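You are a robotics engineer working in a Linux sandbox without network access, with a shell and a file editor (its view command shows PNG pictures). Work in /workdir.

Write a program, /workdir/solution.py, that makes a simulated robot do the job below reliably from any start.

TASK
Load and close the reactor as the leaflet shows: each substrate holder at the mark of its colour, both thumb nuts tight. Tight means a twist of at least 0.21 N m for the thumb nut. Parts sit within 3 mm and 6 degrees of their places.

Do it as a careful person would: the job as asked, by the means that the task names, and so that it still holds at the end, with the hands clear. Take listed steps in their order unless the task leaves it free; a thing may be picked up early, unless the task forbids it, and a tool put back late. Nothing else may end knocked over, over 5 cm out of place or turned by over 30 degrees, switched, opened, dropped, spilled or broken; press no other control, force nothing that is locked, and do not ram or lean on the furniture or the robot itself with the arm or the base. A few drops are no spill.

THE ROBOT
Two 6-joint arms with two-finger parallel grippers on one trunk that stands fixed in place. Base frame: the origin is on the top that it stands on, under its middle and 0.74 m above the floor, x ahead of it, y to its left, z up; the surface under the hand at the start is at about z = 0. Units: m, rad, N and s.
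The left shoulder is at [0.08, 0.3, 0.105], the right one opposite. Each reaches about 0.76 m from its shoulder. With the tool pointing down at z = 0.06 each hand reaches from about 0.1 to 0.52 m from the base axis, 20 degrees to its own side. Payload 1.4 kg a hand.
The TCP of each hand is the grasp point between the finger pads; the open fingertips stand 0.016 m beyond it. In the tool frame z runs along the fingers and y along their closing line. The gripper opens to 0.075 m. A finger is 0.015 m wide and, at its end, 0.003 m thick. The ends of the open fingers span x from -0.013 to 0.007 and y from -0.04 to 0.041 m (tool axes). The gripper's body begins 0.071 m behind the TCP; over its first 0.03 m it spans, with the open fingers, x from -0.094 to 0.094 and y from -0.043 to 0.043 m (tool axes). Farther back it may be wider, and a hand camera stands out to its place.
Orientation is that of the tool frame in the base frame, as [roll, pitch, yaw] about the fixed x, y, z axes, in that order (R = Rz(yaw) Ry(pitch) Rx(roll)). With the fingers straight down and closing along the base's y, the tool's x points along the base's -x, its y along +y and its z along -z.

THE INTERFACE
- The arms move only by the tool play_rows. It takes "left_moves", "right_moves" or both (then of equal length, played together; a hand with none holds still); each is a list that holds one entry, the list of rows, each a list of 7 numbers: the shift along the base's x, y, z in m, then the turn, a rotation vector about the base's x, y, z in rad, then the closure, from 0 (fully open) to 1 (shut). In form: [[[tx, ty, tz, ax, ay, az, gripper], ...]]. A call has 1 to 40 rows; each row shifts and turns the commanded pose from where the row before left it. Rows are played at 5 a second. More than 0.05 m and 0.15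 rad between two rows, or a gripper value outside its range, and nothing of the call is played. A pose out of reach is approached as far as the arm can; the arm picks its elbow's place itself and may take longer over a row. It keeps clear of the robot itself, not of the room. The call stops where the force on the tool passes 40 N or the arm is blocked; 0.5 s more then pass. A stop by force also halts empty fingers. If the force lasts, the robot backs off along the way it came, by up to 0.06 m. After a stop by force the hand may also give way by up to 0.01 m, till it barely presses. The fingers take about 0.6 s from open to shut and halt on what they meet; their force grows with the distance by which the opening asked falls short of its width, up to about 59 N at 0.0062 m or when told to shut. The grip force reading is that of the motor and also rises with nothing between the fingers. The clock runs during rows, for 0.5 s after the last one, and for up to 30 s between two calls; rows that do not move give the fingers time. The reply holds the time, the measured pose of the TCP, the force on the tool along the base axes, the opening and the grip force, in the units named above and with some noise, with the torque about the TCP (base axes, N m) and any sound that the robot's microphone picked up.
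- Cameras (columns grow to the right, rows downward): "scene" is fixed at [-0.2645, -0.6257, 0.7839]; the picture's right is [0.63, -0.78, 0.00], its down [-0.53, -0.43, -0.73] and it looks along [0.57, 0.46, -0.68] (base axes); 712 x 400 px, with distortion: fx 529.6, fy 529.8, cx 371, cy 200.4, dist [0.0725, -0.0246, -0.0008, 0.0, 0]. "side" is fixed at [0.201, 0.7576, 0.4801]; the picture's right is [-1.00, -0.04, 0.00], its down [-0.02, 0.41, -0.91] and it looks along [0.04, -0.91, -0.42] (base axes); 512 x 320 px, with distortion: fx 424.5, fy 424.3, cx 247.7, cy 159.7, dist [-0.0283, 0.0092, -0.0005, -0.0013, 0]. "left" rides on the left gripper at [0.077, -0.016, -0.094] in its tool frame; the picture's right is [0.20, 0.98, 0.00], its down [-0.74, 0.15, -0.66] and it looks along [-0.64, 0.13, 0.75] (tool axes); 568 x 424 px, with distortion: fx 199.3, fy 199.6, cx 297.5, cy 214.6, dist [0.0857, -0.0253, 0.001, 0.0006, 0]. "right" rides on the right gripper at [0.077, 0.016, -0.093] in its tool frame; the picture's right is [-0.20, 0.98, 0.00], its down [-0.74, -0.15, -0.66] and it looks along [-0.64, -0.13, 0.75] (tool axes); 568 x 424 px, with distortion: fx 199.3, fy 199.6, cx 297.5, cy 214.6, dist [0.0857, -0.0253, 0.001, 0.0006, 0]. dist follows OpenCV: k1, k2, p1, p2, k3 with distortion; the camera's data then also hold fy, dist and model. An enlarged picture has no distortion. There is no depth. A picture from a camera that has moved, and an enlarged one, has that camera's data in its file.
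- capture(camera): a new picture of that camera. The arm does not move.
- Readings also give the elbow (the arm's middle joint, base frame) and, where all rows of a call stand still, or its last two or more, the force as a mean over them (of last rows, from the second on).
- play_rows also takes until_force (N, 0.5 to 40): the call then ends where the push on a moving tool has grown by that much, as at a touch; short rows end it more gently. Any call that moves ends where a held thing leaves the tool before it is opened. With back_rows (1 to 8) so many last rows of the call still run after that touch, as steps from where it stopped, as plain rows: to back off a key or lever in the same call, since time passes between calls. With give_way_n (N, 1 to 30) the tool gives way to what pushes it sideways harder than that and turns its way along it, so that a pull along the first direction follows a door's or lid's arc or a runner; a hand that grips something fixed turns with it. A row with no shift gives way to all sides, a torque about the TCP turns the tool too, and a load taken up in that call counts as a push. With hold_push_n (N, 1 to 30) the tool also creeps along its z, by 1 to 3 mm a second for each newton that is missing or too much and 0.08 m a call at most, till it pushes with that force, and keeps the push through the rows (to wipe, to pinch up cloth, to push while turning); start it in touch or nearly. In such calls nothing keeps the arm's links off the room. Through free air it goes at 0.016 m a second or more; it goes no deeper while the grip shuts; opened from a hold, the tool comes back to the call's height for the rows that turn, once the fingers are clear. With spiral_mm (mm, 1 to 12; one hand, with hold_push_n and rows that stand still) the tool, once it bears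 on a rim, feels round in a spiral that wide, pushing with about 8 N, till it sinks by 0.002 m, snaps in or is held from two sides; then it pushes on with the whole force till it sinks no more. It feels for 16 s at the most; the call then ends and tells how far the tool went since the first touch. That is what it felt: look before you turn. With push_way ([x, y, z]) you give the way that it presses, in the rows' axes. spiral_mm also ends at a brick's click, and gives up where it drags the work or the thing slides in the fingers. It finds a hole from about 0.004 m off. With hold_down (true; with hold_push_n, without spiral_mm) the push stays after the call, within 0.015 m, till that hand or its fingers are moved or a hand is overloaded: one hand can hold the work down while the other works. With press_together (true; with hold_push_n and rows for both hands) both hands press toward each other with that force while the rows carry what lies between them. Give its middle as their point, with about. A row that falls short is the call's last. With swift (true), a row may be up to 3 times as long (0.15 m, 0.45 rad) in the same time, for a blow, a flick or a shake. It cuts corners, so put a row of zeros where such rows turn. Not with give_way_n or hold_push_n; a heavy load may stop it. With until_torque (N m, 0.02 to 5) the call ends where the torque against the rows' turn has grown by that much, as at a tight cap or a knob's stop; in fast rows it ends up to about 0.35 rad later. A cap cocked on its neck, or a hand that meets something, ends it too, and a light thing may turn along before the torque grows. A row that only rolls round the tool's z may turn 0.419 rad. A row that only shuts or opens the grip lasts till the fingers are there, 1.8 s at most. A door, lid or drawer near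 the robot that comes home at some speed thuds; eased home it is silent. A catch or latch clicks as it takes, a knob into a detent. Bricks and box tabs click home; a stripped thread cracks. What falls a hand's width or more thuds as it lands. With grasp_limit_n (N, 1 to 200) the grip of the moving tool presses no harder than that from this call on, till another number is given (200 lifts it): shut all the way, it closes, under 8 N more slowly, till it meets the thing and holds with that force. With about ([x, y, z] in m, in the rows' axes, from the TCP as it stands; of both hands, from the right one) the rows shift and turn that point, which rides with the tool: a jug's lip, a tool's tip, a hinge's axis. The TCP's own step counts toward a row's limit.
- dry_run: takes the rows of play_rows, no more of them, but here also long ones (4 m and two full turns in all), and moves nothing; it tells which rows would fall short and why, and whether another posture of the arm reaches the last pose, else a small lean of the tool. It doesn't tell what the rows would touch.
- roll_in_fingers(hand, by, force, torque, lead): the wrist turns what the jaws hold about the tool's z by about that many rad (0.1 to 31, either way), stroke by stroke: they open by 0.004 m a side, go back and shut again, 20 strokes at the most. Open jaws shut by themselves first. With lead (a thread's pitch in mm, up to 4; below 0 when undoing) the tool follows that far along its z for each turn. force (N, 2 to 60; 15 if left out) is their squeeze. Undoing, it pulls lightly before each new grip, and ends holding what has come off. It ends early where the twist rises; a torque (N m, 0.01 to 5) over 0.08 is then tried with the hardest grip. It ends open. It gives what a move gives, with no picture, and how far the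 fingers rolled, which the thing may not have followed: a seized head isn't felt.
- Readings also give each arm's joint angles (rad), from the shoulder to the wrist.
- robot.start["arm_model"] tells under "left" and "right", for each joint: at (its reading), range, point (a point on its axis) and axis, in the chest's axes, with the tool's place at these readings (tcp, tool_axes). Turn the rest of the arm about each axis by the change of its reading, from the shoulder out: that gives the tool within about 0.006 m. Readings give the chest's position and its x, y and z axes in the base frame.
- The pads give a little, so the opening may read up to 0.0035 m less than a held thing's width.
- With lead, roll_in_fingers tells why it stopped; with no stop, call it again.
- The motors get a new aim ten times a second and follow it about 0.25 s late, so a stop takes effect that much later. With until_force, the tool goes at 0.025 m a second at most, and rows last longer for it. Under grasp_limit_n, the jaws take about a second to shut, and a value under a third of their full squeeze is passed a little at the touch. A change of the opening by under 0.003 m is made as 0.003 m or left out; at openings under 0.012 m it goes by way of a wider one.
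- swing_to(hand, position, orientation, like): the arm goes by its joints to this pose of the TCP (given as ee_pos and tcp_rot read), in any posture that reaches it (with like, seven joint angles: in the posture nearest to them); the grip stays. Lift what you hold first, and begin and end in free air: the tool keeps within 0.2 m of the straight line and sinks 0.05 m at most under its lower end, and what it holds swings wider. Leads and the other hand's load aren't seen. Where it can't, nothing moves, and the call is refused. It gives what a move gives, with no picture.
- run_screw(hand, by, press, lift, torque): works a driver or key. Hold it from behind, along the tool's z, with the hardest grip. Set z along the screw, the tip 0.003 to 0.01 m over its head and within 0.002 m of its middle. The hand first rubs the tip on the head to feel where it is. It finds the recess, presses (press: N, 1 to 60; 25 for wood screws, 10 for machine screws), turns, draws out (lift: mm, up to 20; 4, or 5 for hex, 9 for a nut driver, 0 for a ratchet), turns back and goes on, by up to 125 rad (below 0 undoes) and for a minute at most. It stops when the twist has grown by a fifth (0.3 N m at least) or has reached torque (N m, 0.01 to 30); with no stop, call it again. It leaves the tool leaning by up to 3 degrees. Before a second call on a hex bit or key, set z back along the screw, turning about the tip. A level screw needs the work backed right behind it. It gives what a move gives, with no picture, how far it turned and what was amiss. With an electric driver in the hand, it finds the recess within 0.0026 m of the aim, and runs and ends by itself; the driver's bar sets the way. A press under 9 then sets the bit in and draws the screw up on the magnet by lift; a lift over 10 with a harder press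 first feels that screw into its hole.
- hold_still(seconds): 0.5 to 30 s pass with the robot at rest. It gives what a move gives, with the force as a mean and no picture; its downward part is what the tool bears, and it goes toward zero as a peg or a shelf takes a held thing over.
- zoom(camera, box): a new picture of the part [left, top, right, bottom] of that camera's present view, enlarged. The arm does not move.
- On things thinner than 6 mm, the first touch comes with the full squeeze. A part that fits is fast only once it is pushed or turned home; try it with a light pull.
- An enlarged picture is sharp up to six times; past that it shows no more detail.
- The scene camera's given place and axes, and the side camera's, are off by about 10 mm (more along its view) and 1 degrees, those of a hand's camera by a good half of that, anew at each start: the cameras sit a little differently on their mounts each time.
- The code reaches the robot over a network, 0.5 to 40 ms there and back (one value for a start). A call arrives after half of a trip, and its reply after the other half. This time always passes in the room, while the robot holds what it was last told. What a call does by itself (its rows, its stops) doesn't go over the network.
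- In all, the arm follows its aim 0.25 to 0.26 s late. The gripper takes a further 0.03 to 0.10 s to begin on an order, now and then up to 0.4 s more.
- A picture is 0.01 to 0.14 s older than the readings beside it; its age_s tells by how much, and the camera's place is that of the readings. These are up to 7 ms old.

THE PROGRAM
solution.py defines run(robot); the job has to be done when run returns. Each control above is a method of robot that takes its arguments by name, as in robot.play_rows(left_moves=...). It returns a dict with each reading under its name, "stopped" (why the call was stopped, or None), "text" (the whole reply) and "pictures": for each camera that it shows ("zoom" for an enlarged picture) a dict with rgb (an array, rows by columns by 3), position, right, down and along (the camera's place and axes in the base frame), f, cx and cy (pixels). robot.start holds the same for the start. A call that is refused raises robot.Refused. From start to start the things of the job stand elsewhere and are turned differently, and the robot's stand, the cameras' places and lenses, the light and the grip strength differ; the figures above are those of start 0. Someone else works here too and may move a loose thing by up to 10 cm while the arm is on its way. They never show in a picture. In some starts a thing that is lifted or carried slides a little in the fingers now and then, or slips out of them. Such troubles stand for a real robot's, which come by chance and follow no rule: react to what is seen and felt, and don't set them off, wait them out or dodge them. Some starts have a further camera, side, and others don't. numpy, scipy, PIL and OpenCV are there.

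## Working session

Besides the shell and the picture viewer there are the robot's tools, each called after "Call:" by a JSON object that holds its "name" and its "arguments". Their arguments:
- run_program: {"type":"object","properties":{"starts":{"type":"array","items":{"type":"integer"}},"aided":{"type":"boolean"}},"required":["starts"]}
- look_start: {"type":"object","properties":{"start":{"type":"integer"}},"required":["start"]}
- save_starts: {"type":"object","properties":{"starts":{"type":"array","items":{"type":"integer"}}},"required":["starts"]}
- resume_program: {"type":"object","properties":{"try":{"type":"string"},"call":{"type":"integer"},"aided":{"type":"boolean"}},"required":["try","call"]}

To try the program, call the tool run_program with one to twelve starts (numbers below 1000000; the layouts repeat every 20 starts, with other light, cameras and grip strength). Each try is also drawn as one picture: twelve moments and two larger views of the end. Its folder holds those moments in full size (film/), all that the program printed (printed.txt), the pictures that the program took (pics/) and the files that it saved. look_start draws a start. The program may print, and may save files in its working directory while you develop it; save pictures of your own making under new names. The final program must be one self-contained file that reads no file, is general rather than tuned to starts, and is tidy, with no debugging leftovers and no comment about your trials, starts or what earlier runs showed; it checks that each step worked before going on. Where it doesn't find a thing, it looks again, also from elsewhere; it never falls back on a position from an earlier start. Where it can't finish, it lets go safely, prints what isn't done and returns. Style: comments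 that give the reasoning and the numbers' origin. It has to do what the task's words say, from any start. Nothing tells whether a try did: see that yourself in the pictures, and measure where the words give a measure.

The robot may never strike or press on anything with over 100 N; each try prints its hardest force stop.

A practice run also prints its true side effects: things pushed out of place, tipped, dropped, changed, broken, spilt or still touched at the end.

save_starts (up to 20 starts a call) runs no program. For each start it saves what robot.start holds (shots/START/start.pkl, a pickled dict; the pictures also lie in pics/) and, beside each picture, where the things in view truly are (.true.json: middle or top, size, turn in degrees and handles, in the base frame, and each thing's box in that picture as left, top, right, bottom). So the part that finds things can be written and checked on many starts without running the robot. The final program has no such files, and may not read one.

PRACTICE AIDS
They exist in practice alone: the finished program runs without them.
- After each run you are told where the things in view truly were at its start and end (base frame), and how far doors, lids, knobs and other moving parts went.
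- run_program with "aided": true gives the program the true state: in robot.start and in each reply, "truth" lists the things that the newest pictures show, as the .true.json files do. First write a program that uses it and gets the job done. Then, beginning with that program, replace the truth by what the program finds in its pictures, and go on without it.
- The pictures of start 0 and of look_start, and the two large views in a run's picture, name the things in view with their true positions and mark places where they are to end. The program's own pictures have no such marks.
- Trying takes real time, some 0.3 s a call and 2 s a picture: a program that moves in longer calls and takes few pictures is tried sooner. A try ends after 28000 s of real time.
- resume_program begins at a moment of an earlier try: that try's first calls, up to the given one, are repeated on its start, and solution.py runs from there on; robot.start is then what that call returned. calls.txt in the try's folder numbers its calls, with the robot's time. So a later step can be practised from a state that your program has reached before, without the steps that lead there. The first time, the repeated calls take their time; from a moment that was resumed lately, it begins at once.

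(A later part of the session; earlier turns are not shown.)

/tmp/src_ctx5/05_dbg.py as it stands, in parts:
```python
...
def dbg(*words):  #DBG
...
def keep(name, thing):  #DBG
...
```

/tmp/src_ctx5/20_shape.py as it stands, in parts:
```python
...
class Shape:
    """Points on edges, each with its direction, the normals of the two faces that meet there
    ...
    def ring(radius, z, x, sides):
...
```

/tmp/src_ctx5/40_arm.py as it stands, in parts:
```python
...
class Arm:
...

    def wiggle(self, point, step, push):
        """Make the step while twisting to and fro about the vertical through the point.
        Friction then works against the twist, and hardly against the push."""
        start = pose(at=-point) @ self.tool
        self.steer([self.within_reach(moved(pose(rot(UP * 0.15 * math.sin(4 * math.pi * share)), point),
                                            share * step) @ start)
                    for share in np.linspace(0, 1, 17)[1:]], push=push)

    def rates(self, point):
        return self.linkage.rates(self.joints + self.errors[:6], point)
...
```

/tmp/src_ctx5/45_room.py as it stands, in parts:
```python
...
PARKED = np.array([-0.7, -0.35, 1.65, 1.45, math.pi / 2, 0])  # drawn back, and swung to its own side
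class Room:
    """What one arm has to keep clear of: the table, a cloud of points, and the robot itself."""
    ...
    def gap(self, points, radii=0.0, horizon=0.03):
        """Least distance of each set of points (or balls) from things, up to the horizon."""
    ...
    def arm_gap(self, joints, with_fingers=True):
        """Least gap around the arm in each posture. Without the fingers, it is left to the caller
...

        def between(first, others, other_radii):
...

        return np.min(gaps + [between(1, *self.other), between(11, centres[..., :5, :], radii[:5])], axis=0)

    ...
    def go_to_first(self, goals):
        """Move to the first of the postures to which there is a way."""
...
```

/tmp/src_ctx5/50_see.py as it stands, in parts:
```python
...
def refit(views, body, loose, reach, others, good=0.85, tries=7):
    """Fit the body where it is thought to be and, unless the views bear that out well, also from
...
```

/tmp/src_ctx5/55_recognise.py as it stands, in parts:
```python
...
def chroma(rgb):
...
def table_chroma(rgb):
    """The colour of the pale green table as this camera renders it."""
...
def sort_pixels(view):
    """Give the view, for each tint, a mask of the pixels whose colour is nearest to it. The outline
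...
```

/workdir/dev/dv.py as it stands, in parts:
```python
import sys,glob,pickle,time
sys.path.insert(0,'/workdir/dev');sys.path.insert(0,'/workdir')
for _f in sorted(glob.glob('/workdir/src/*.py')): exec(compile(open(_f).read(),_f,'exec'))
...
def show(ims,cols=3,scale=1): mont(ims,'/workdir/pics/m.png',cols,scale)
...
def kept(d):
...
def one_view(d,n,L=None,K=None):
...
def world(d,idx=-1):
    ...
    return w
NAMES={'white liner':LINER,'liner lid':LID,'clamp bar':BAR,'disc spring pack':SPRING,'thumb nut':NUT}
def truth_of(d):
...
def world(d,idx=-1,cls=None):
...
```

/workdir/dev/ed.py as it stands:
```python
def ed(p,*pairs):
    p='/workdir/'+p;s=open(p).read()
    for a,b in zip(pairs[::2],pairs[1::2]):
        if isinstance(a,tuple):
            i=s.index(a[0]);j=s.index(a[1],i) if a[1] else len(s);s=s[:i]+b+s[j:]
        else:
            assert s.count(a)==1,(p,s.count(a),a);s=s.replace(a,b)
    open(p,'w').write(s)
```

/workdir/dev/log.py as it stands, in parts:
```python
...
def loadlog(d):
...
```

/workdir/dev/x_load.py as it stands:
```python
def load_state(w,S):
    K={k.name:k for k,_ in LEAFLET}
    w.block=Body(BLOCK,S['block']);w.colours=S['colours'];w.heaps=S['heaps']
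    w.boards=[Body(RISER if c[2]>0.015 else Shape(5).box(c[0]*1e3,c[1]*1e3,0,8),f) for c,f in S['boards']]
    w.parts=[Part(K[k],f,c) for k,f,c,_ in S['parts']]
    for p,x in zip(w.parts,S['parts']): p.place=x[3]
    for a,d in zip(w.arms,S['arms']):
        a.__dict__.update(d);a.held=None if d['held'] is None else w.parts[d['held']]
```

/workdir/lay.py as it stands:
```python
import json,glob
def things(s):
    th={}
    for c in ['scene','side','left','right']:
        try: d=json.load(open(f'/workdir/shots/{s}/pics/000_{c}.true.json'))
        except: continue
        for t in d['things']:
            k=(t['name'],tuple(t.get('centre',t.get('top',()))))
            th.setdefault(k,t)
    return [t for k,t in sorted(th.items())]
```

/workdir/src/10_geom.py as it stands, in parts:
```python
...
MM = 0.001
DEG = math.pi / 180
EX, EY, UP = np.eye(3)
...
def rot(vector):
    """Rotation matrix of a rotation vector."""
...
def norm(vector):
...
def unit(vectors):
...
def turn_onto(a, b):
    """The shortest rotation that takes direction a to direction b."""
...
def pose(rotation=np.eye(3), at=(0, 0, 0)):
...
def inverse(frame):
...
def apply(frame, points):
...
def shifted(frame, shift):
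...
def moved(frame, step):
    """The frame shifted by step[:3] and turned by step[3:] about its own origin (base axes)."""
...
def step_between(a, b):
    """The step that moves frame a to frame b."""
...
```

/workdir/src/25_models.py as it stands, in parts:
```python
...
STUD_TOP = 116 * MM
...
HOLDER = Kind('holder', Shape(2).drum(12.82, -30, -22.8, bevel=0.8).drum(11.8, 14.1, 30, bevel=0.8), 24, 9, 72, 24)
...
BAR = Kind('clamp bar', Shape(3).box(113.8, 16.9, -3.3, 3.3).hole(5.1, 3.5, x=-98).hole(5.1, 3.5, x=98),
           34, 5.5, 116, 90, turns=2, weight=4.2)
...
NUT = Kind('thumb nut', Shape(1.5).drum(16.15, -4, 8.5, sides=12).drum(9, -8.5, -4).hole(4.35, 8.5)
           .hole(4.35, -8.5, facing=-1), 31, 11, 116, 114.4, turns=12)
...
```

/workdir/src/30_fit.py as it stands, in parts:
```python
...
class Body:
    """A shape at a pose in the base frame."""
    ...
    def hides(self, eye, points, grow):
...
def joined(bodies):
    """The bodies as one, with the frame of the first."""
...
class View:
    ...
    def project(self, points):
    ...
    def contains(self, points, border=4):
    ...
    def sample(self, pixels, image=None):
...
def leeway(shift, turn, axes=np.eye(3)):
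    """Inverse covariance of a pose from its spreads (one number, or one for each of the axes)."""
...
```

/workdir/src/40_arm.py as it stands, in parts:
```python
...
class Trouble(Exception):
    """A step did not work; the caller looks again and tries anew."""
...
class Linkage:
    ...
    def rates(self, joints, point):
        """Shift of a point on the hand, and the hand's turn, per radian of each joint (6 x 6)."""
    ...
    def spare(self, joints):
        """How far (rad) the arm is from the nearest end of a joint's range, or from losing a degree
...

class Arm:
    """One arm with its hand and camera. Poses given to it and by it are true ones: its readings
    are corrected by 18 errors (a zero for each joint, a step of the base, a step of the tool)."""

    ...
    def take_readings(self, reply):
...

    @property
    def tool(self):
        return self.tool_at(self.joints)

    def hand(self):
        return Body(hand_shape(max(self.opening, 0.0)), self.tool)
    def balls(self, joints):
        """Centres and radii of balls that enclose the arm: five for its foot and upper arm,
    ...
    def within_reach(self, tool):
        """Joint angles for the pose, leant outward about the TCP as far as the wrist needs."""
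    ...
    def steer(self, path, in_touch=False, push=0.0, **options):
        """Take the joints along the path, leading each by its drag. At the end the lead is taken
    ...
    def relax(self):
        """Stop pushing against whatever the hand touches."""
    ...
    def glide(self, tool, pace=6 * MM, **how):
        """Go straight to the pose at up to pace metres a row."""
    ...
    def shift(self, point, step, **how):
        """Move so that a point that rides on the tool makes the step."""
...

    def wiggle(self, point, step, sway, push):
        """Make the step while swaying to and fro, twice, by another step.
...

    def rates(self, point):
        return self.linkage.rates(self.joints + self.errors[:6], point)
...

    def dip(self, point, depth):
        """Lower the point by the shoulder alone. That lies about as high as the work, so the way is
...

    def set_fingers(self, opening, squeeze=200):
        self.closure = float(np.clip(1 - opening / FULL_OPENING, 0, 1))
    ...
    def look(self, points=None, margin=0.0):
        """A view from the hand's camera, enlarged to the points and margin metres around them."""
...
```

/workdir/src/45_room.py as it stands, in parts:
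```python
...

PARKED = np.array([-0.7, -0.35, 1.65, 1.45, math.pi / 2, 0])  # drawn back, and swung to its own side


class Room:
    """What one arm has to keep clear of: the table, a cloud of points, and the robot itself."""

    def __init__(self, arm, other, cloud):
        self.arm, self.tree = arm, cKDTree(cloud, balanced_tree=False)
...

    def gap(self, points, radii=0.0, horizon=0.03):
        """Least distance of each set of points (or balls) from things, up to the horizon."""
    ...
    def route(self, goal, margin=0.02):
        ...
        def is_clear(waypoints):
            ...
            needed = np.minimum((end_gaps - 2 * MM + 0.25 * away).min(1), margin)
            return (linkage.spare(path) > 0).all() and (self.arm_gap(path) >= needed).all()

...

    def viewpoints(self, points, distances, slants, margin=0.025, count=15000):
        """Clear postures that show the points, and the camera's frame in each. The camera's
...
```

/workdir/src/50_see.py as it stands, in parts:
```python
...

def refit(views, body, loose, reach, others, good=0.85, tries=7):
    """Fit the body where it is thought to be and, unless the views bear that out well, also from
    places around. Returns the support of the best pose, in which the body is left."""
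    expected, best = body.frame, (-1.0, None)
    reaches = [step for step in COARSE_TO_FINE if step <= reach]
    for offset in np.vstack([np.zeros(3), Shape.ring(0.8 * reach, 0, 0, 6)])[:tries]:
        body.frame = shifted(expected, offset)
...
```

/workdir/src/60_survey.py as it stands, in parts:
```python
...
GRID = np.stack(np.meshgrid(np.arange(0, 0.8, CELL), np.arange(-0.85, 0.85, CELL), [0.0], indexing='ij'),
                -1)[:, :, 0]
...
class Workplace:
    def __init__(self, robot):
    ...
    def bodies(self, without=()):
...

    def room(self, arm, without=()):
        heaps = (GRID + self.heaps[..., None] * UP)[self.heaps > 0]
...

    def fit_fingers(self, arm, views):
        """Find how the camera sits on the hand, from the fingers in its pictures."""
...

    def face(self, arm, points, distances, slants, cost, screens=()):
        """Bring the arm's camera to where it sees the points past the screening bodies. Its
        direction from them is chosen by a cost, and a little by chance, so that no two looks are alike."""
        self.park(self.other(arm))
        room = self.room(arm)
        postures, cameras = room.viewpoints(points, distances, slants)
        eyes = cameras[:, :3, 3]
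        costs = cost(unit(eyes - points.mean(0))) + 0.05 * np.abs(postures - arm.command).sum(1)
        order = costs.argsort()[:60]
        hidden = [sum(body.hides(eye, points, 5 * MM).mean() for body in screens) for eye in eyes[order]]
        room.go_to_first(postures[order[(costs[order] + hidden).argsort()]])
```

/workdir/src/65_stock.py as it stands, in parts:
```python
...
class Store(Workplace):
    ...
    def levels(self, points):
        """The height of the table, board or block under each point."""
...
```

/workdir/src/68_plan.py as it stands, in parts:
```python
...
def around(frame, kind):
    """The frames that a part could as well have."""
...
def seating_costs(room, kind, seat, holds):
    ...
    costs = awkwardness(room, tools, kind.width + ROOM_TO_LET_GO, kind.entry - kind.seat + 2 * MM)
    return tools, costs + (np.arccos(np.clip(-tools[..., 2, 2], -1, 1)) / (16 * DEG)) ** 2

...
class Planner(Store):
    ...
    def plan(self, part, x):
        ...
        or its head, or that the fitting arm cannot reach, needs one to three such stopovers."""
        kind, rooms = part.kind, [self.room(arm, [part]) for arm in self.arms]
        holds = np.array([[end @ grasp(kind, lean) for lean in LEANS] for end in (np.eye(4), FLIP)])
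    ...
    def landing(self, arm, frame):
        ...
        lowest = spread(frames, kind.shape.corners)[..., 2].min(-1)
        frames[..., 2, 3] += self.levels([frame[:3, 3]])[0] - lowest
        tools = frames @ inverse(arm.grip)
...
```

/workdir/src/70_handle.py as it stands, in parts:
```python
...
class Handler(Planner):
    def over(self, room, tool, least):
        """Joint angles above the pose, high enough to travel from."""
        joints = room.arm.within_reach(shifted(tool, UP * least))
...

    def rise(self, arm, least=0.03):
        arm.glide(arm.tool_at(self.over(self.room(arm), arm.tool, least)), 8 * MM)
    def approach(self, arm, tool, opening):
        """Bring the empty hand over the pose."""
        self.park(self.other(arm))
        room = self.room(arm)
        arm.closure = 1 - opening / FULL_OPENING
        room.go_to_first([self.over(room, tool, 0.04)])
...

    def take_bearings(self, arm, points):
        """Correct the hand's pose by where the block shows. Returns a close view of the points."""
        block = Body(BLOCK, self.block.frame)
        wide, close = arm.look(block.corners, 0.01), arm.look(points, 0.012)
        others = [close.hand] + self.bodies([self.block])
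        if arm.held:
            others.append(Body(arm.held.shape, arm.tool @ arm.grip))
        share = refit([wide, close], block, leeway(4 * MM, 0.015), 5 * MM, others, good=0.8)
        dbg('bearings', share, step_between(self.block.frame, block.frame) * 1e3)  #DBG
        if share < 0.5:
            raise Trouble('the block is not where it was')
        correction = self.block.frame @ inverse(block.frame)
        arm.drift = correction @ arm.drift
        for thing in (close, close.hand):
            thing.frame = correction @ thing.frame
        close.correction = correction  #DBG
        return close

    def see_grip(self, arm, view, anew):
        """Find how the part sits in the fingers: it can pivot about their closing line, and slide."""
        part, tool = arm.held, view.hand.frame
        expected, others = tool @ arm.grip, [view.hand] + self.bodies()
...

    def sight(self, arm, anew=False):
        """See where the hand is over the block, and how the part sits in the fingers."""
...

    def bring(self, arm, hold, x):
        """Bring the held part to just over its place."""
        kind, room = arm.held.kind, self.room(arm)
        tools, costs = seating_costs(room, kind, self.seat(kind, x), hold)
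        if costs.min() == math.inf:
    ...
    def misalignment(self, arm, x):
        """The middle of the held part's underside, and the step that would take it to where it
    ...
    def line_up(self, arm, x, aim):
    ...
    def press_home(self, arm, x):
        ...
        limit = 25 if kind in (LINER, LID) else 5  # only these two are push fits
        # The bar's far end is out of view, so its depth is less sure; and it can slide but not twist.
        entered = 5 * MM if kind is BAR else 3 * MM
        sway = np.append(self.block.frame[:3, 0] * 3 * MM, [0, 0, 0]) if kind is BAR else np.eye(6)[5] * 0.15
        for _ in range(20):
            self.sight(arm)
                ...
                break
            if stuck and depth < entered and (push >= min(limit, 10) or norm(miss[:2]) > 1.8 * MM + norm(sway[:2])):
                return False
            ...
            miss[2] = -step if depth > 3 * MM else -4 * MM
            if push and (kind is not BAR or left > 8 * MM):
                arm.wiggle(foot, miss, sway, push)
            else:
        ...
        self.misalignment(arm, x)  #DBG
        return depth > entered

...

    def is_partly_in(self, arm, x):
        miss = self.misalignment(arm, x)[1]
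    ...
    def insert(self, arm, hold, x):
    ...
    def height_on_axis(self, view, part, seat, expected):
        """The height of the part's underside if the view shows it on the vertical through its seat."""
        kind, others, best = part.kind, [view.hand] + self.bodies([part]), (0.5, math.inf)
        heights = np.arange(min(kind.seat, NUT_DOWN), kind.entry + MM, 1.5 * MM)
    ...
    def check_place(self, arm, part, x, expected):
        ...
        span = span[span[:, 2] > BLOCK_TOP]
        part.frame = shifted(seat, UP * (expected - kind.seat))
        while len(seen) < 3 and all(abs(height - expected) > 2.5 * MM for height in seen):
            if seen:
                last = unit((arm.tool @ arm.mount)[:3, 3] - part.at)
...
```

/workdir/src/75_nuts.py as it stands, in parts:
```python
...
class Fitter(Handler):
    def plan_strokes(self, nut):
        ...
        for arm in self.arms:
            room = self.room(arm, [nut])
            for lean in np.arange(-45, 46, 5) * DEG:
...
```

```bash
cd /workdir; cat > /tmp/e4.py <<'EOF'
import sys;sys.path.insert(0,'/workdir/dev')
from ed import ed
ed('src/45_room.py',
"PARKED = np.array([-0.7, -0.35, 1.65, 1.45, math.pi / 2, 0])  # drawn back, and swung to its own side\n\n\n","",
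("    def __init__(self, arm, other, cloud):","    def gap("),
'''    def __init__(self, arm, cloud, centres, radii):
        """The other arm is given as balls."""
        self.arm, self.tree = arm, cKDTree(cloud, balanced_tree=False)
        trunk = np.linspace([0, 0, 0], [-0.04, 0, 0.6], 9)  # the post between the arms
        self.other = np.vstack([centres, trunk]), np.append(radii, [0.1] * len(trunk))

''',
"            return (linkage.spare(path) > 0).all() and","            return (linkage.spare(path) >= min(linkage.spare(start), 0)).all() and",
"def viewpoints(self, points, distances, slants, margin=0.025, count=15000):","def viewpoints(self, points, distances, slants, margin=0.025, count=20000):")
ed('src/40_arm.py',"class Arm:\n","PARKED = np.array([-0.7, -0.35, 1.65, 1.45, math.pi / 2, 0])  # drawn back, and swung to its own side\n\n\nclass Arm:\n",
"    def hand(self):",'''    @property
    def parked(self):
        return np.abs(self.joints - PARKED).max() < 0.08

    def hand(self):''',
("    def wiggle(self, point, step, sway, push):","    def rates(self, point):"),
'''    def wiggle(self, point, step, push):
        """Make the step while twisting to and fro about the vertical through the point.
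        Friction then works against the twist, and hardly against the push."""
        start = pose(at=-point) @ self.tool
        self.steer([self.within_reach(moved(pose(rot(UP * 0.15 * math.sin(4 * math.pi * share)), point),
                                            share * step) @ start)
                    for share in np.linspace(0, 1, 17)[1:]], push=push)

''',
("    def dip(self, point, depth):","    def set_fingers"),
'''    def dip(self, point, height, depth):
        """Lower the point through a height of free air and then by a depth, by the shoulder alone.
        That lies about as high as the work, so the way is nearly straight down, and friction holds
        all other joints where they are."""
        rate = self.rates(point)[2, 1]
        goal = self.joints[1] - (height + depth) / rate
        for _ in range(3):
            self.steer(self.joints + np.outer([1 / 3, 2 / 3, 1], np.eye(6)[1] * (goal - self.joints[1])), True)
            if (self.joints[1] - goal) * rate < depth + MM:
                break
            self.trim[1] += 0.5 * (goal - self.joints[1])  # a stretched arm sticks harder

''')
ed('src/60_survey.py',
("    def room(self, arm, without=()):","    def fit_fingers"),
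'''    def room(self, arm, without=(), alone=False):
        """The arm's surroundings; if alone, as they will be once the other arm is parked."""
        other = self.other(arm)
        cloud = [(GRID + self.heaps[..., None] * UP)[self.heaps > 0]]
        cloud += [apply(body.frame, body.shape.skin) for body in self.bodies(without)]
        if other.held:
            cloud.append(apply(other.tool @ other.grip, other.held.shape.skin))
        return Room(arm, np.vstack(cloud), *other.balls(PARKED if alone else other.joints))

    def park(self, arm):
        if not arm.parked:
            self.room(arm).go_to_first([PARKED])

''',
("    def face(self, arm, points,",None),
'''    def face(self, arm, points, distances, slants, cost, screens=()):
        """Bring the arm's camera to where it sees the points past the screening bodies. Its
        direction from them is chosen by a cost among random ones, so that no two looks are alike."""
        busy = self.other(arm).held
        if not busy:
            self.park(self.other(arm))
        room = self.room(arm)
        # A hand that holds a part needs room to move, and is to be seen together with the block.
        postures, cameras = (room.viewpoints(np.vstack([points, self.block.corners]), distances, slants, 0.045)
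                             if busy else room.viewpoints(points, distances, slants))
        eyes = cameras[:, :3, 3]
        costs = cost(unit(eyes - points.mean(0))) + 0.05 * np.abs(postures - arm.command).sum(1)
        order = costs.argsort()[:150]
        hidden = [sum(body.hides(eye, points, 2 * MM).mean() for body in screens) for eye in eyes[order]]
        arm.closure = 0.0
        room.go_to_first(postures[order[(costs[order] + hidden).argsort()]])


''')
ed('src/68_plan.py',"[self.room(arm, [part]) for arm in self.arms]","[self.room(arm, [part], alone=True) for arm in self.arms]",
"        frames[..., 2, 3] += self.levels([frame[:3, 3]])[0] - lowest","        frames[..., 2, 3] += apply(frame, kind.shape.corners)[:, 2].min() - lowest",
"    return tools, costs + (np.arccos(",'''    if kind is NUT:  # it is turned on by one notch before it is let go
        costs = np.maximum(costs, np.roll(costs, 1, axis=-1))
    return tools, costs + (np.arccos(''')
ed('src/75_nuts.py',"room = self.room(arm, [nut])","room = self.room(arm, [nut], alone=True)")
ed('src/70_handle.py',
("    def take_bearings(self, arm, points):","    def see_grip"),
'''    def take_bearings(self, arm, points):
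        """Correct the hand's pose by where the block shows, with the parts that sit snugly in it.
        Returns a close view of the points."""
        snug = [part for part in self.parts if part.place is not None and part.kind not in (HOLDER, NUT)]
        block = joined([self.block] + snug)
        wide, close = arm.look(block.corners, 0.01), arm.look(points, 0.012)
        others = [each.hand() for each in self.arms] + self.bodies([self.block] + snug)
        others += [Body(each.held.shape, each.tool @ each.grip) for each in self.arms if each.held]
        fresh = np.array_equal(arm.drift, np.eye(4))
        share = refit([wide, close], block, leeway(4 * MM, 0.015), 5 * MM, others, good=0.9 if fresh else 0.75)
        dbg('bearings', arm.name, share, step_between(self.block.frame, block.frame) * 1e3)  #DBG
        if share < 0.5:
            raise Trouble('the block is not where it was')
        correction = self.block.frame @ inverse(block.frame)
        arm.drift = correction @ arm.drift
        for thing in (close, close.hand):
            thing.frame = correction @ thing.frame
        close.correction = correction  #DBG
        return close

''',
("    def sight(self, arm, anew=False):","    def bring"),
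'''    def call_watcher(self, arm):
        """Have the other hand look at the held part from the side."""
        watcher, corners = self.other(arm), apply(arm.tool @ arm.grip, arm.held.shape.corners)
        unsure = (self.block.frame[:3, 0] if arm.held.kind is BAR
                  else unit((arm.tool @ arm.mount)[:3, 3] - corners.mean(0)))
        self.face(watcher, corners, (0.2, 0.38), (45 * DEG, 75 * DEG), lambda sights: 0.7 * (sights @ unsure) ** 2,
                  [arm.hand()])
        self.take_bearings(watcher, corners - 0.02 * UP)

    def ask_watcher(self, arm):
        """Correct the hand's pose by where the other hand sees the held part: above all along the
        line of sight of its own camera, and for the bar in every way."""
        part, before = arm.held, arm.held.frame
        view = self.other(arm).look(part.corners, 0.02)
        own_sight = turn_onto(UP, (arm.tool @ arm.mount)[:3, 3] - part.at)
        loose = leeway(4 * MM, 0.02) if part.kind is BAR else leeway([1 * MM, 1 * MM, 3 * MM], 0.005, own_sight)
        share = refit([view], part, loose, 5 * MM if part.kind is BAR else 2 * MM,
                      [view.hand, arm.hand()] + self.bodies(), good=0.9, across=view.frame[:3, :3])
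        dbg('watch', share, step_between(before, part.frame) * 1e3, 'from', unit(view.at - part.at), norm(view.at - part.at))  #DBG
        keep('watch', (part.kind.name, part.frame, self.block.frame, arm.hand().frame, before))  #DBG
        if share > 0.55:
            arm.drift = part.frame @ inverse(before) @ arm.drift
        return share > 0.55

    def sight(self, arm, anew=False):
        """See where the hand is over the block, and how the part sits in the fingers."""
        kind, corners = arm.held.kind, apply(arm.tool @ arm.grip, arm.held.shape.corners)
        # The bar hides the block from the hand that holds it.
        view = arm.look(corners, 0.012) if kind is BAR else self.take_bearings(arm, np.vstack([corners, corners - 0.02 * UP]))
        self.see_grip(arm, view, anew)
        if kind is not BAR: keep('sight', (kind.name, inverse(view.correction) @ arm.held.frame, inverse(view.correction) @ self.block.frame))  #DBG
        for _ in range(3):
            if self.other(arm).parked or self.ask_watcher(arm):
                return
            self.call_watcher(arm)
            arm.held.frame = arm.tool @ arm.grip
        self.park(self.other(arm))

''',
'''        kind, room = arm.held.kind, self.room(arm)
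        tools, costs = seating_costs''','''        self.park(self.other(arm))
        kind, room = arm.held.kind, self.room(arm)
        tools, costs = seating_costs''',
("        # The bar's far end is out of view","        for _ in range(20):"),"",
"            if stuck and depth < entered and (push >= min(limit, 10) or norm(miss[:2]) > 1.8 * MM + norm(sway[:2])):",
"            if stuck and depth < 3 * MM and (push >= min(limit, 10) or norm(miss[:2]) > 1.8 * MM):",
'''            if push and (kind is not BAR or left > 8 * MM):
                arm.wiggle(foot, miss, sway, push)''','''            if push and kind is not BAR:
                arm.wiggle(foot, miss, push)''',
("        return depth > entered","    def is_partly_in"),
'''        return depth > 3 * MM

    def start_thread(self, arm, x):
        """Press the nut lightly onto the stud's tip, where it centres itself, and turn it so that
        the thread catches. Tells whether it got there."""
        for _ in range(3):
            self.sight(arm)
            foot, miss = self.misalignment(arm, x)
            if norm(miss[:2]) > 2.2 * MM:
                break
            on_tip = miss[2] > 0.8 * MM and norm(miss[:2]) < 1.3 * MM
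            miss[2], miss[5] = min(miss[2] - 2 * MM, 0), -NUT.turns[1] * on_tip
            arm.shift(foot, miss, push=3)
            if on_tip:
                arm.relax()
                self.sight(arm); self.misalignment(arm, x)  #DBG
                return True
        return False

    def dip_in(self, arm, x):
        """Line the held part up and dip it in. If it lands on the rim, lift it and aim a little aside.
        The other hand watches from then on, and from the start at the studs, which are hard to see."""
        kind, aim = arm.held.kind, np.zeros(6)
        for attempt in range(7):
            if attempt in (2, 4) or attempt == 0 and kind.entry == STUD_TOP:
                self.call_watcher(arm)
                self.sight(arm)
            self.line_up(arm, x, aim)
            foot, miss = self.misalignment(arm, x)
            above = arm.tool
            dbg('DIP', attempt)  #DBG
            arm.dip(foot, -miss[2], 4 * MM if kind is NUT else 7 * MM)
            if self.start_thread(arm, x) if kind is NUT else self.press_home(arm, x):
                return
            arm.glide(above, in_touch=True)
            self.sight(arm)
            aim[:3] = 0.6 * MM * math.sqrt(attempt) * rot(UP * 2.4 * attempt)[0]  # a sunflower spiral
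        raise Trouble(f'the {arm.held.name} does not go in')

''',
"        part.frame = shifted(seat, UP * (expected - kind.seat))\n        while","        part.frame = shifted(seat, UP * (expected - kind.seat))\n        arm = arm if self.other(arm).parked else self.other(arm)  # a watching hand sees it better\n        while",
"kind, others, best = part.kind, [view.hand] + self.bodies([part]), (0.5, math.inf)","kind, others, best = part.kind, [arm.hand() for arm in self.arms] + self.bodies([part]), (0.5, math.inf)")
ed('src/50_see.py',"def refit(views, body, loose, reach, others, good=0.85, tries=7):","def refit(views, body, loose, reach, others, good, across=np.eye(3)):",
'''    places around. Returns''','''    places around, along the first two axes of across. Returns''',
"Shape.ring(0.8 * reach, 0, 0, 6)])[:tries]:","Shape.ring(0.8 * reach, 0, 0, 6) @ across.T]):")
EOF
python /tmp/e4.py && ./build.sh
cat > /tmp/t.py <<'EOF'
import sys;sys.path.insert(0,'/workdir/dev')
from dv import *
d='runs/029_start41';L=loadlog(d);w=world(d,-1,Job);a=w.arms[1];room=w.room(a,alone=True)
for n in (803,809):
    a.take_readings(L[n][3]);c,r=a.balls(a.joints);D=np.linalg.norm(c[5:,None]-c[:5],axis=-1)-r[5:,None]-r[:5]
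    print(a.joints,a.tool[:3,3],a.tool[:3,2],a.tool[:3,0],'spare',a.linkage.spare(a.joints),'gap',room.arm_gap(a.joints),room.arm_gap(a.joints,False),a.force,'\n',(D[4:]*1e3).round(),c[10:]);print([x for x in L[n][3]['text'].split('\n') if 'row' in x])
print(room.arm_gap(PARKED),BAR.entry==STUD_TOP)
EOF
python /tmp/t.py; ls runs/029_start41/film
```

```text
2244 solution.py
[ 0.01 -0.25  2.29  1.48  1.39  0.57] [ 0.15 -0.25  0.1 ] [-0.31  0.17 -0.93] [-0.82  0.45  0.35] spare 0.05789 gap -0.0014767022987710182 -0.0014767022987710182 [-0.5  0.3 -0.4] 
 [[168. 134. 144. 170. 199.]
 [142. 105. 100. 120. 151.]
 [100.  66.  80. 121. 165.]
 [ 31.   2.  43. 104. 159.]
 [ 19.  -1.  61. 136. 198.]
 [ 97.  63.  44.  72. 118.]] [[ 0.23 -0.3   0.24]
 [ 0.22 -0.29  0.19]
 [ 0.2  -0.28  0.14]
 [ 0.15 -0.25  0.11]
 [ 0.12 -0.22  0.21]]
["stopped in row 12 (right hand): the arm was blocked (arm near the robot's body); the commanded pose is now the measured one"]
[ 0.02 -0.28  2.27  1.49  1.34  0.39] [ 0.14 -0.24  0.11] [-0.28  0.21 -0.94] [-0.9   0.27  0.33] spare 0.04888999999999988 gap -0.0006517194289442918 -0.0006517194289442918 [-0.1 -0.1  1.5] 
 [[172. 138. 146. 170. 199.]
 [146. 108. 103. 121. 150.]
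 [105.  70.  82. 121. 164.]
 [ 36.   7.  44. 103. 157.]
 [ 22.  -1.  59. 133. 194.]
 [ 93.  57.  28.  54. 102.]] [[ 0.23 -0.29  0.25]
 [ 0.22 -0.28  0.2 ]
 [ 0.2  -0.27  0.15]
 [ 0.15 -0.25  0.11]
 [ 0.11 -0.23  0.22]]
["right hand out of reach, approached as far as the arm can: row 16 (row 16: the arm would meet the robot's body; short by 0.007 m and 0.087 rad)"]
0.03 True
00_0s.png
01_44s.png
02_84s.png
03_134s.png
04_190s.png
05_279s.png
06_445s.png
07_617s.png
08_812s.png
09_951s.png
10_1112s.png
11_1283s.png
```

```bash
cd /workdir; python - <<'EOF'
import sys;sys.path.insert(0,'/workdir/dev')
from ed import ed
ed('src/70_handle.py',
('''        """Joint angles above the pose, high enough to travel from."""''',"    def rise("),
'''        """Joint angles above the pose, high enough to travel from, or else as clear as can be."""
        postures = [room.arm.within_reach(shifted(tool, UP * least))]
        with contextlib.suppress(Trouble):
            for height in np.arange(least + 0.01, 0.2, 0.01):
                postures.append(room.arm.within_reach(shifted(tool, UP * height)))
        return postures[np.minimum(room.arm_gap(np.array(postures)), 0.012).argmax()]

''')
ed('src/45_room.py',"between(11, centres[..., :5, :], radii[:5])]","between(11, centres[..., :5, :], radii[:5] + 0.01)]")
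from dv import *
L=loadlog('runs/029_start56')
print({(tuple(t['centre']),t['tilt']) for n,_,_,r,_ in L[1043:] for t in r.get('truth') or [] if t['name']=='thumb nut'})
K=kept('runs/029_start47');print([(n,x[0],x[1],x[2].round(2)) for name,n,x in K if name=='spot' and norm(x[2][:2]-[.395,-.285])<.12 and x[2][0]>.36][:8])
EOF
grep "found\|gone\|TROUB" runs/029_start47/dbg.txt | head -24 | cut -c1-140; ls runs/029_start56/film | tail -2
```

```text
set()
[(114, 'yellow', ['thumb nut'], array([ 0.42, -0.34,  0.02])), (115, 'yellow', ['thumb nut'], array([ 0.37, -0.35,  0.02])), (117, 'grey', ['spring pack'], array([ 0.39, -0.38,  0.02])), (199, 'grey', ['spring pack'], array([ 0.39, -0.18,  0.02])), (216, 'yellow', ['thumb nut'], array([ 0.36, -0.35,  0.02])), (225, 'grey', ['spring pack'], array([ 0.39, -0.38,  0.02])), (229, 'grey', ['lid', 'liner', 'spring pack', 'thumb nut'], array([ 0.39, -0.19,  0.02])), (230, 'grey', ['lid', 'liner', 'spring pack', 'thumb nut'], array([ 0.39, -0.29,  0.02]))]
[71 127s] found lid [345.19 200.05  19.53] [0. 0. 1.] 0.986
[72 127s] found lid [370.09 275.68  18.84] [0. 0. 1.] 0.9722
[73 127s] found liner [420.6  200.49  33.36] [0. 0. 1.] 0.993
[74 127s] found liner [453.25 277.52  30.36] [0.01 0.   1.  ] 0.9827
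[79 135s] found blue holder [268.83 302.14  37.23] [ 0.   -0.01  1.  ] 0.8607
[80 135s] found orange holder [245.13 247.44  37.04] [ 0. -0.  1.] 0.8972
[81 135s] found liner [423.68 358.8   33.9 ] [-0. -0.  1.] 0.9794
[86 146s] found green holder [310.15 417.96  13.12] [ 0.07  1.   -0.02] 0.8053
[87 146s] found lid [343.53 347.24  18.48] [-0. -0.  1.] 0.9574
[100 174s] found thumb nut [ 300.86 -375.84   17.52] [ 0. -0.  1.] 0.9718
[101 174s] found thumb nut [ 239.89 -357.91    9.67] [-0.17  0.    0.99] 0.9859
[116 182s] found spring pack [ 240.72 -250.31    9.5 ] [-0.47  0.01  0.89] 0.8834
[129 197s] found spring pack [ 235.61 -187.55   13.5 ] [-0.99 -0.14  0.05] 0.7812
[220 368s] found spring pack [314.84 419.33  14.28] [ 0.99 -0.05 -0.12] 0.7308
[693 1103s] gone [('spring pack', array([0.31, 0.42, 0.01]))]
[693 1103s] TROUBLE the spring pack has been moved work>advance>move_part>pick
[850 1300s] gone [('thumb nut', array([ 0.3 , -0.38,  0.02]))]
[943 1438s] TROUBLE a clamp bar is nowhere to be seen work>advance>move_part
[949 1452s] found thumb nut [ 301.58 -376.86   17.72] [-0. -0.  1.] 1
[1057 1568s] found spring pack [ 370.99 -306.65   20.04] [0.69 0.01 0.72] 0.7656
[1059 1583s] gone [('spring pack', array([ 0.37, -0.31,  0.02]))]
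[1121 1666s] TROUBLE a clamp bar is nowhere to be seen work>advance>move_part
[1171 1732s] found thumb nut [ 390.23 -409.31   18.19] [-0.02  0.97  0.25] 0.75
[1212 1798s] gone [('thumb nut', array([ 0.39, -0.41,  0.02]))]
10_3903s.png
11_4482s.png
```

```bash
cd /workdir; cat > dev/i4.py <<'EOF'
import sys;sys.path.insert(0,'/workdir/dev')
from dv import *
PAL=dict(table=(150,200,160),board=(140,90,50),grey=(255,255,255),yellow=(255,255,0),blue=(0,0,255),green=(0,130,0),orange=(255,100,0))
def tints(v):
    sort_pixels(v);im=v.rgb*0
    for k,m in v.masks.items(): im[m]=PAL[k]
    return im
if __name__=='__main__':
    d='runs/029_start47';L=loadlog(d);K=kept(d);N=[n for name,n,x in K if name=='overview']
    v=one_view(d,N[9],L,K);print(v.table,table_chroma(v.rgb));ims=[v.rgb,tints(v)]
    for y in (-.2,-.25,-.3,-.35,-.39): print(v.sample(v.project(np.array([[[.39,y,.027]]])),chroma(v.rgb)-v.table),end='')
    d='runs/029_start56';ims.append(cv2.resize(cv2.imread(d+'/film/11_4482s.png')[...,::-1],None,fx=.7,fy=.7))
    show(ims,3,.9)
EOF
python dev/i4.py
```

```text
[-0.11  0.03] [-0.23 -0.01]
[[[-0.01  0.04]]][[[ 0.01 -0.03]]][[[-0.01  0.04]]][[[-0.05  0.1 ]]][[[-0.05  0.1 ]]]
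```

View /workdir/pics/m.png

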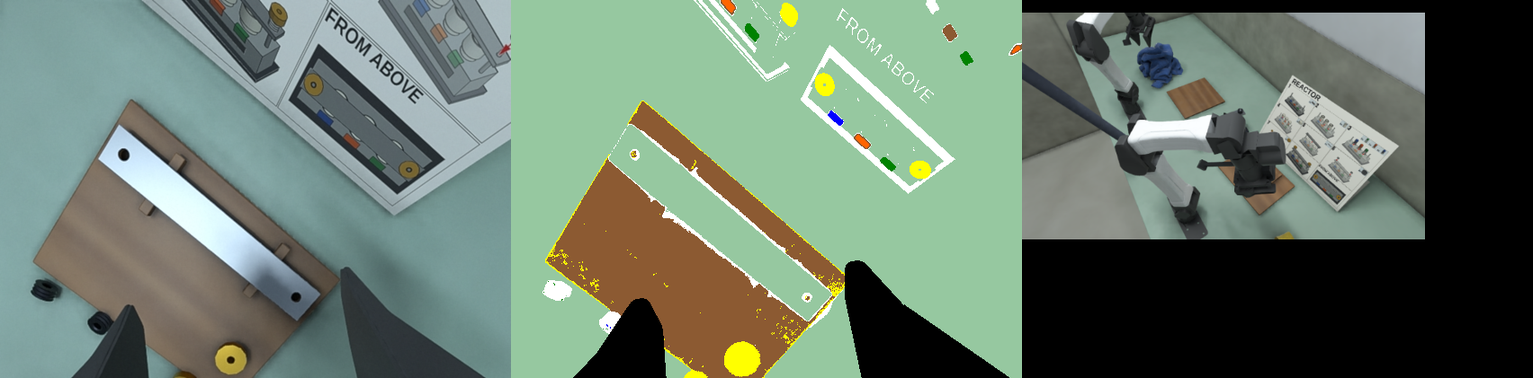

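```bash
cd /workdir; cat > /tmp/t.py <<'EOF'
import sys;sys.path.insert(0,'/workdir/dev')
from i4 import *
for d in sorted(glob.glob('runs/029_*')):
    L=loadlog(d);K=kept(d);w=world(d,0,Job);n0=[n for name,n,x in K if name=='overview'][0];R={'left':[],'right':[]};T={}
    for name,n,x in K:
        if name=='view' and n<n0:
            v=one_view(d,n,L,K);P=apply(w.block.frame,Shape.ring(1,0,0,60)*[.17,.09,0]);ok=v.contains(P)&~w.block.hides(v.at,P,5*MM)&~v.hand.hides(v.at,P,5*MM)
            if ok.sum()>15: R[v.name].append(np.median(v.sample(v.project(P[ok])[None],chroma(v.rgb))[0],axis=0));T[v.name]=v.table
    print(d[-2:],*[f'{h} {T[h]} ring {np.median(R[h],axis=0)} sd {np.std(R[h],axis=0)}' for h in R])
d='runs/029_start56';L=loadlog(d);K=kept(d);N=[(n,x) for name,n,x in K if name=='overview' and n>1043];print([(n,x.round(2).tolist()) for n,x in N[:3]],len(glob.glob(d+'/pics/*.png')))
show([one_view(d,N[i][0],L,K).rgb for i in (0,1,13,14)],4,.66)
EOF
python /tmp/t.py
```

```text
40 left [-0.16 -0.07] ring [-0.16 -0.07] sd [0. 0.] right [-0.14 -0.06] ring [-0.13 -0.06] sd [0. 0.]
41 left [-0.14 -0.07] ring [-0.13 -0.07] sd [0. 0.] right [-0.15 -0.06] ring [-0.15 -0.06] sd [0. 0.]
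42 left [-0.19 -0.04] ring [-0.18 -0.03] sd [0. 0.] right [-0.17 -0.04] ring [-0.17 -0.04] sd [0. 0.]
47 left [-0.16 -0.05] ring [-0.15 -0.05] sd [0. 0.] right [-0.11  0.03] ring [-0.24 -0.02] sd [0. 0.]
52 left [-0.11 -0.11] ring [-0.1 -0.1] sd [0. 0.] right [-0.15 -0.09] ring [-0.14 -0.09] sd [0. 0.]
56 left [-0.2  -0.03] ring [-0.2  -0.03] sd [0.01 0.  ] right [-0.17 -0.08] ring [-0.17 -0.07] sd [0.01 0.  ]
[(1070, [0.46, -0.04, 0.02]), (1078, [0.43, -0.12, 0.02]), (1083, [0.45, 0.08, 0.02])] 1810
```

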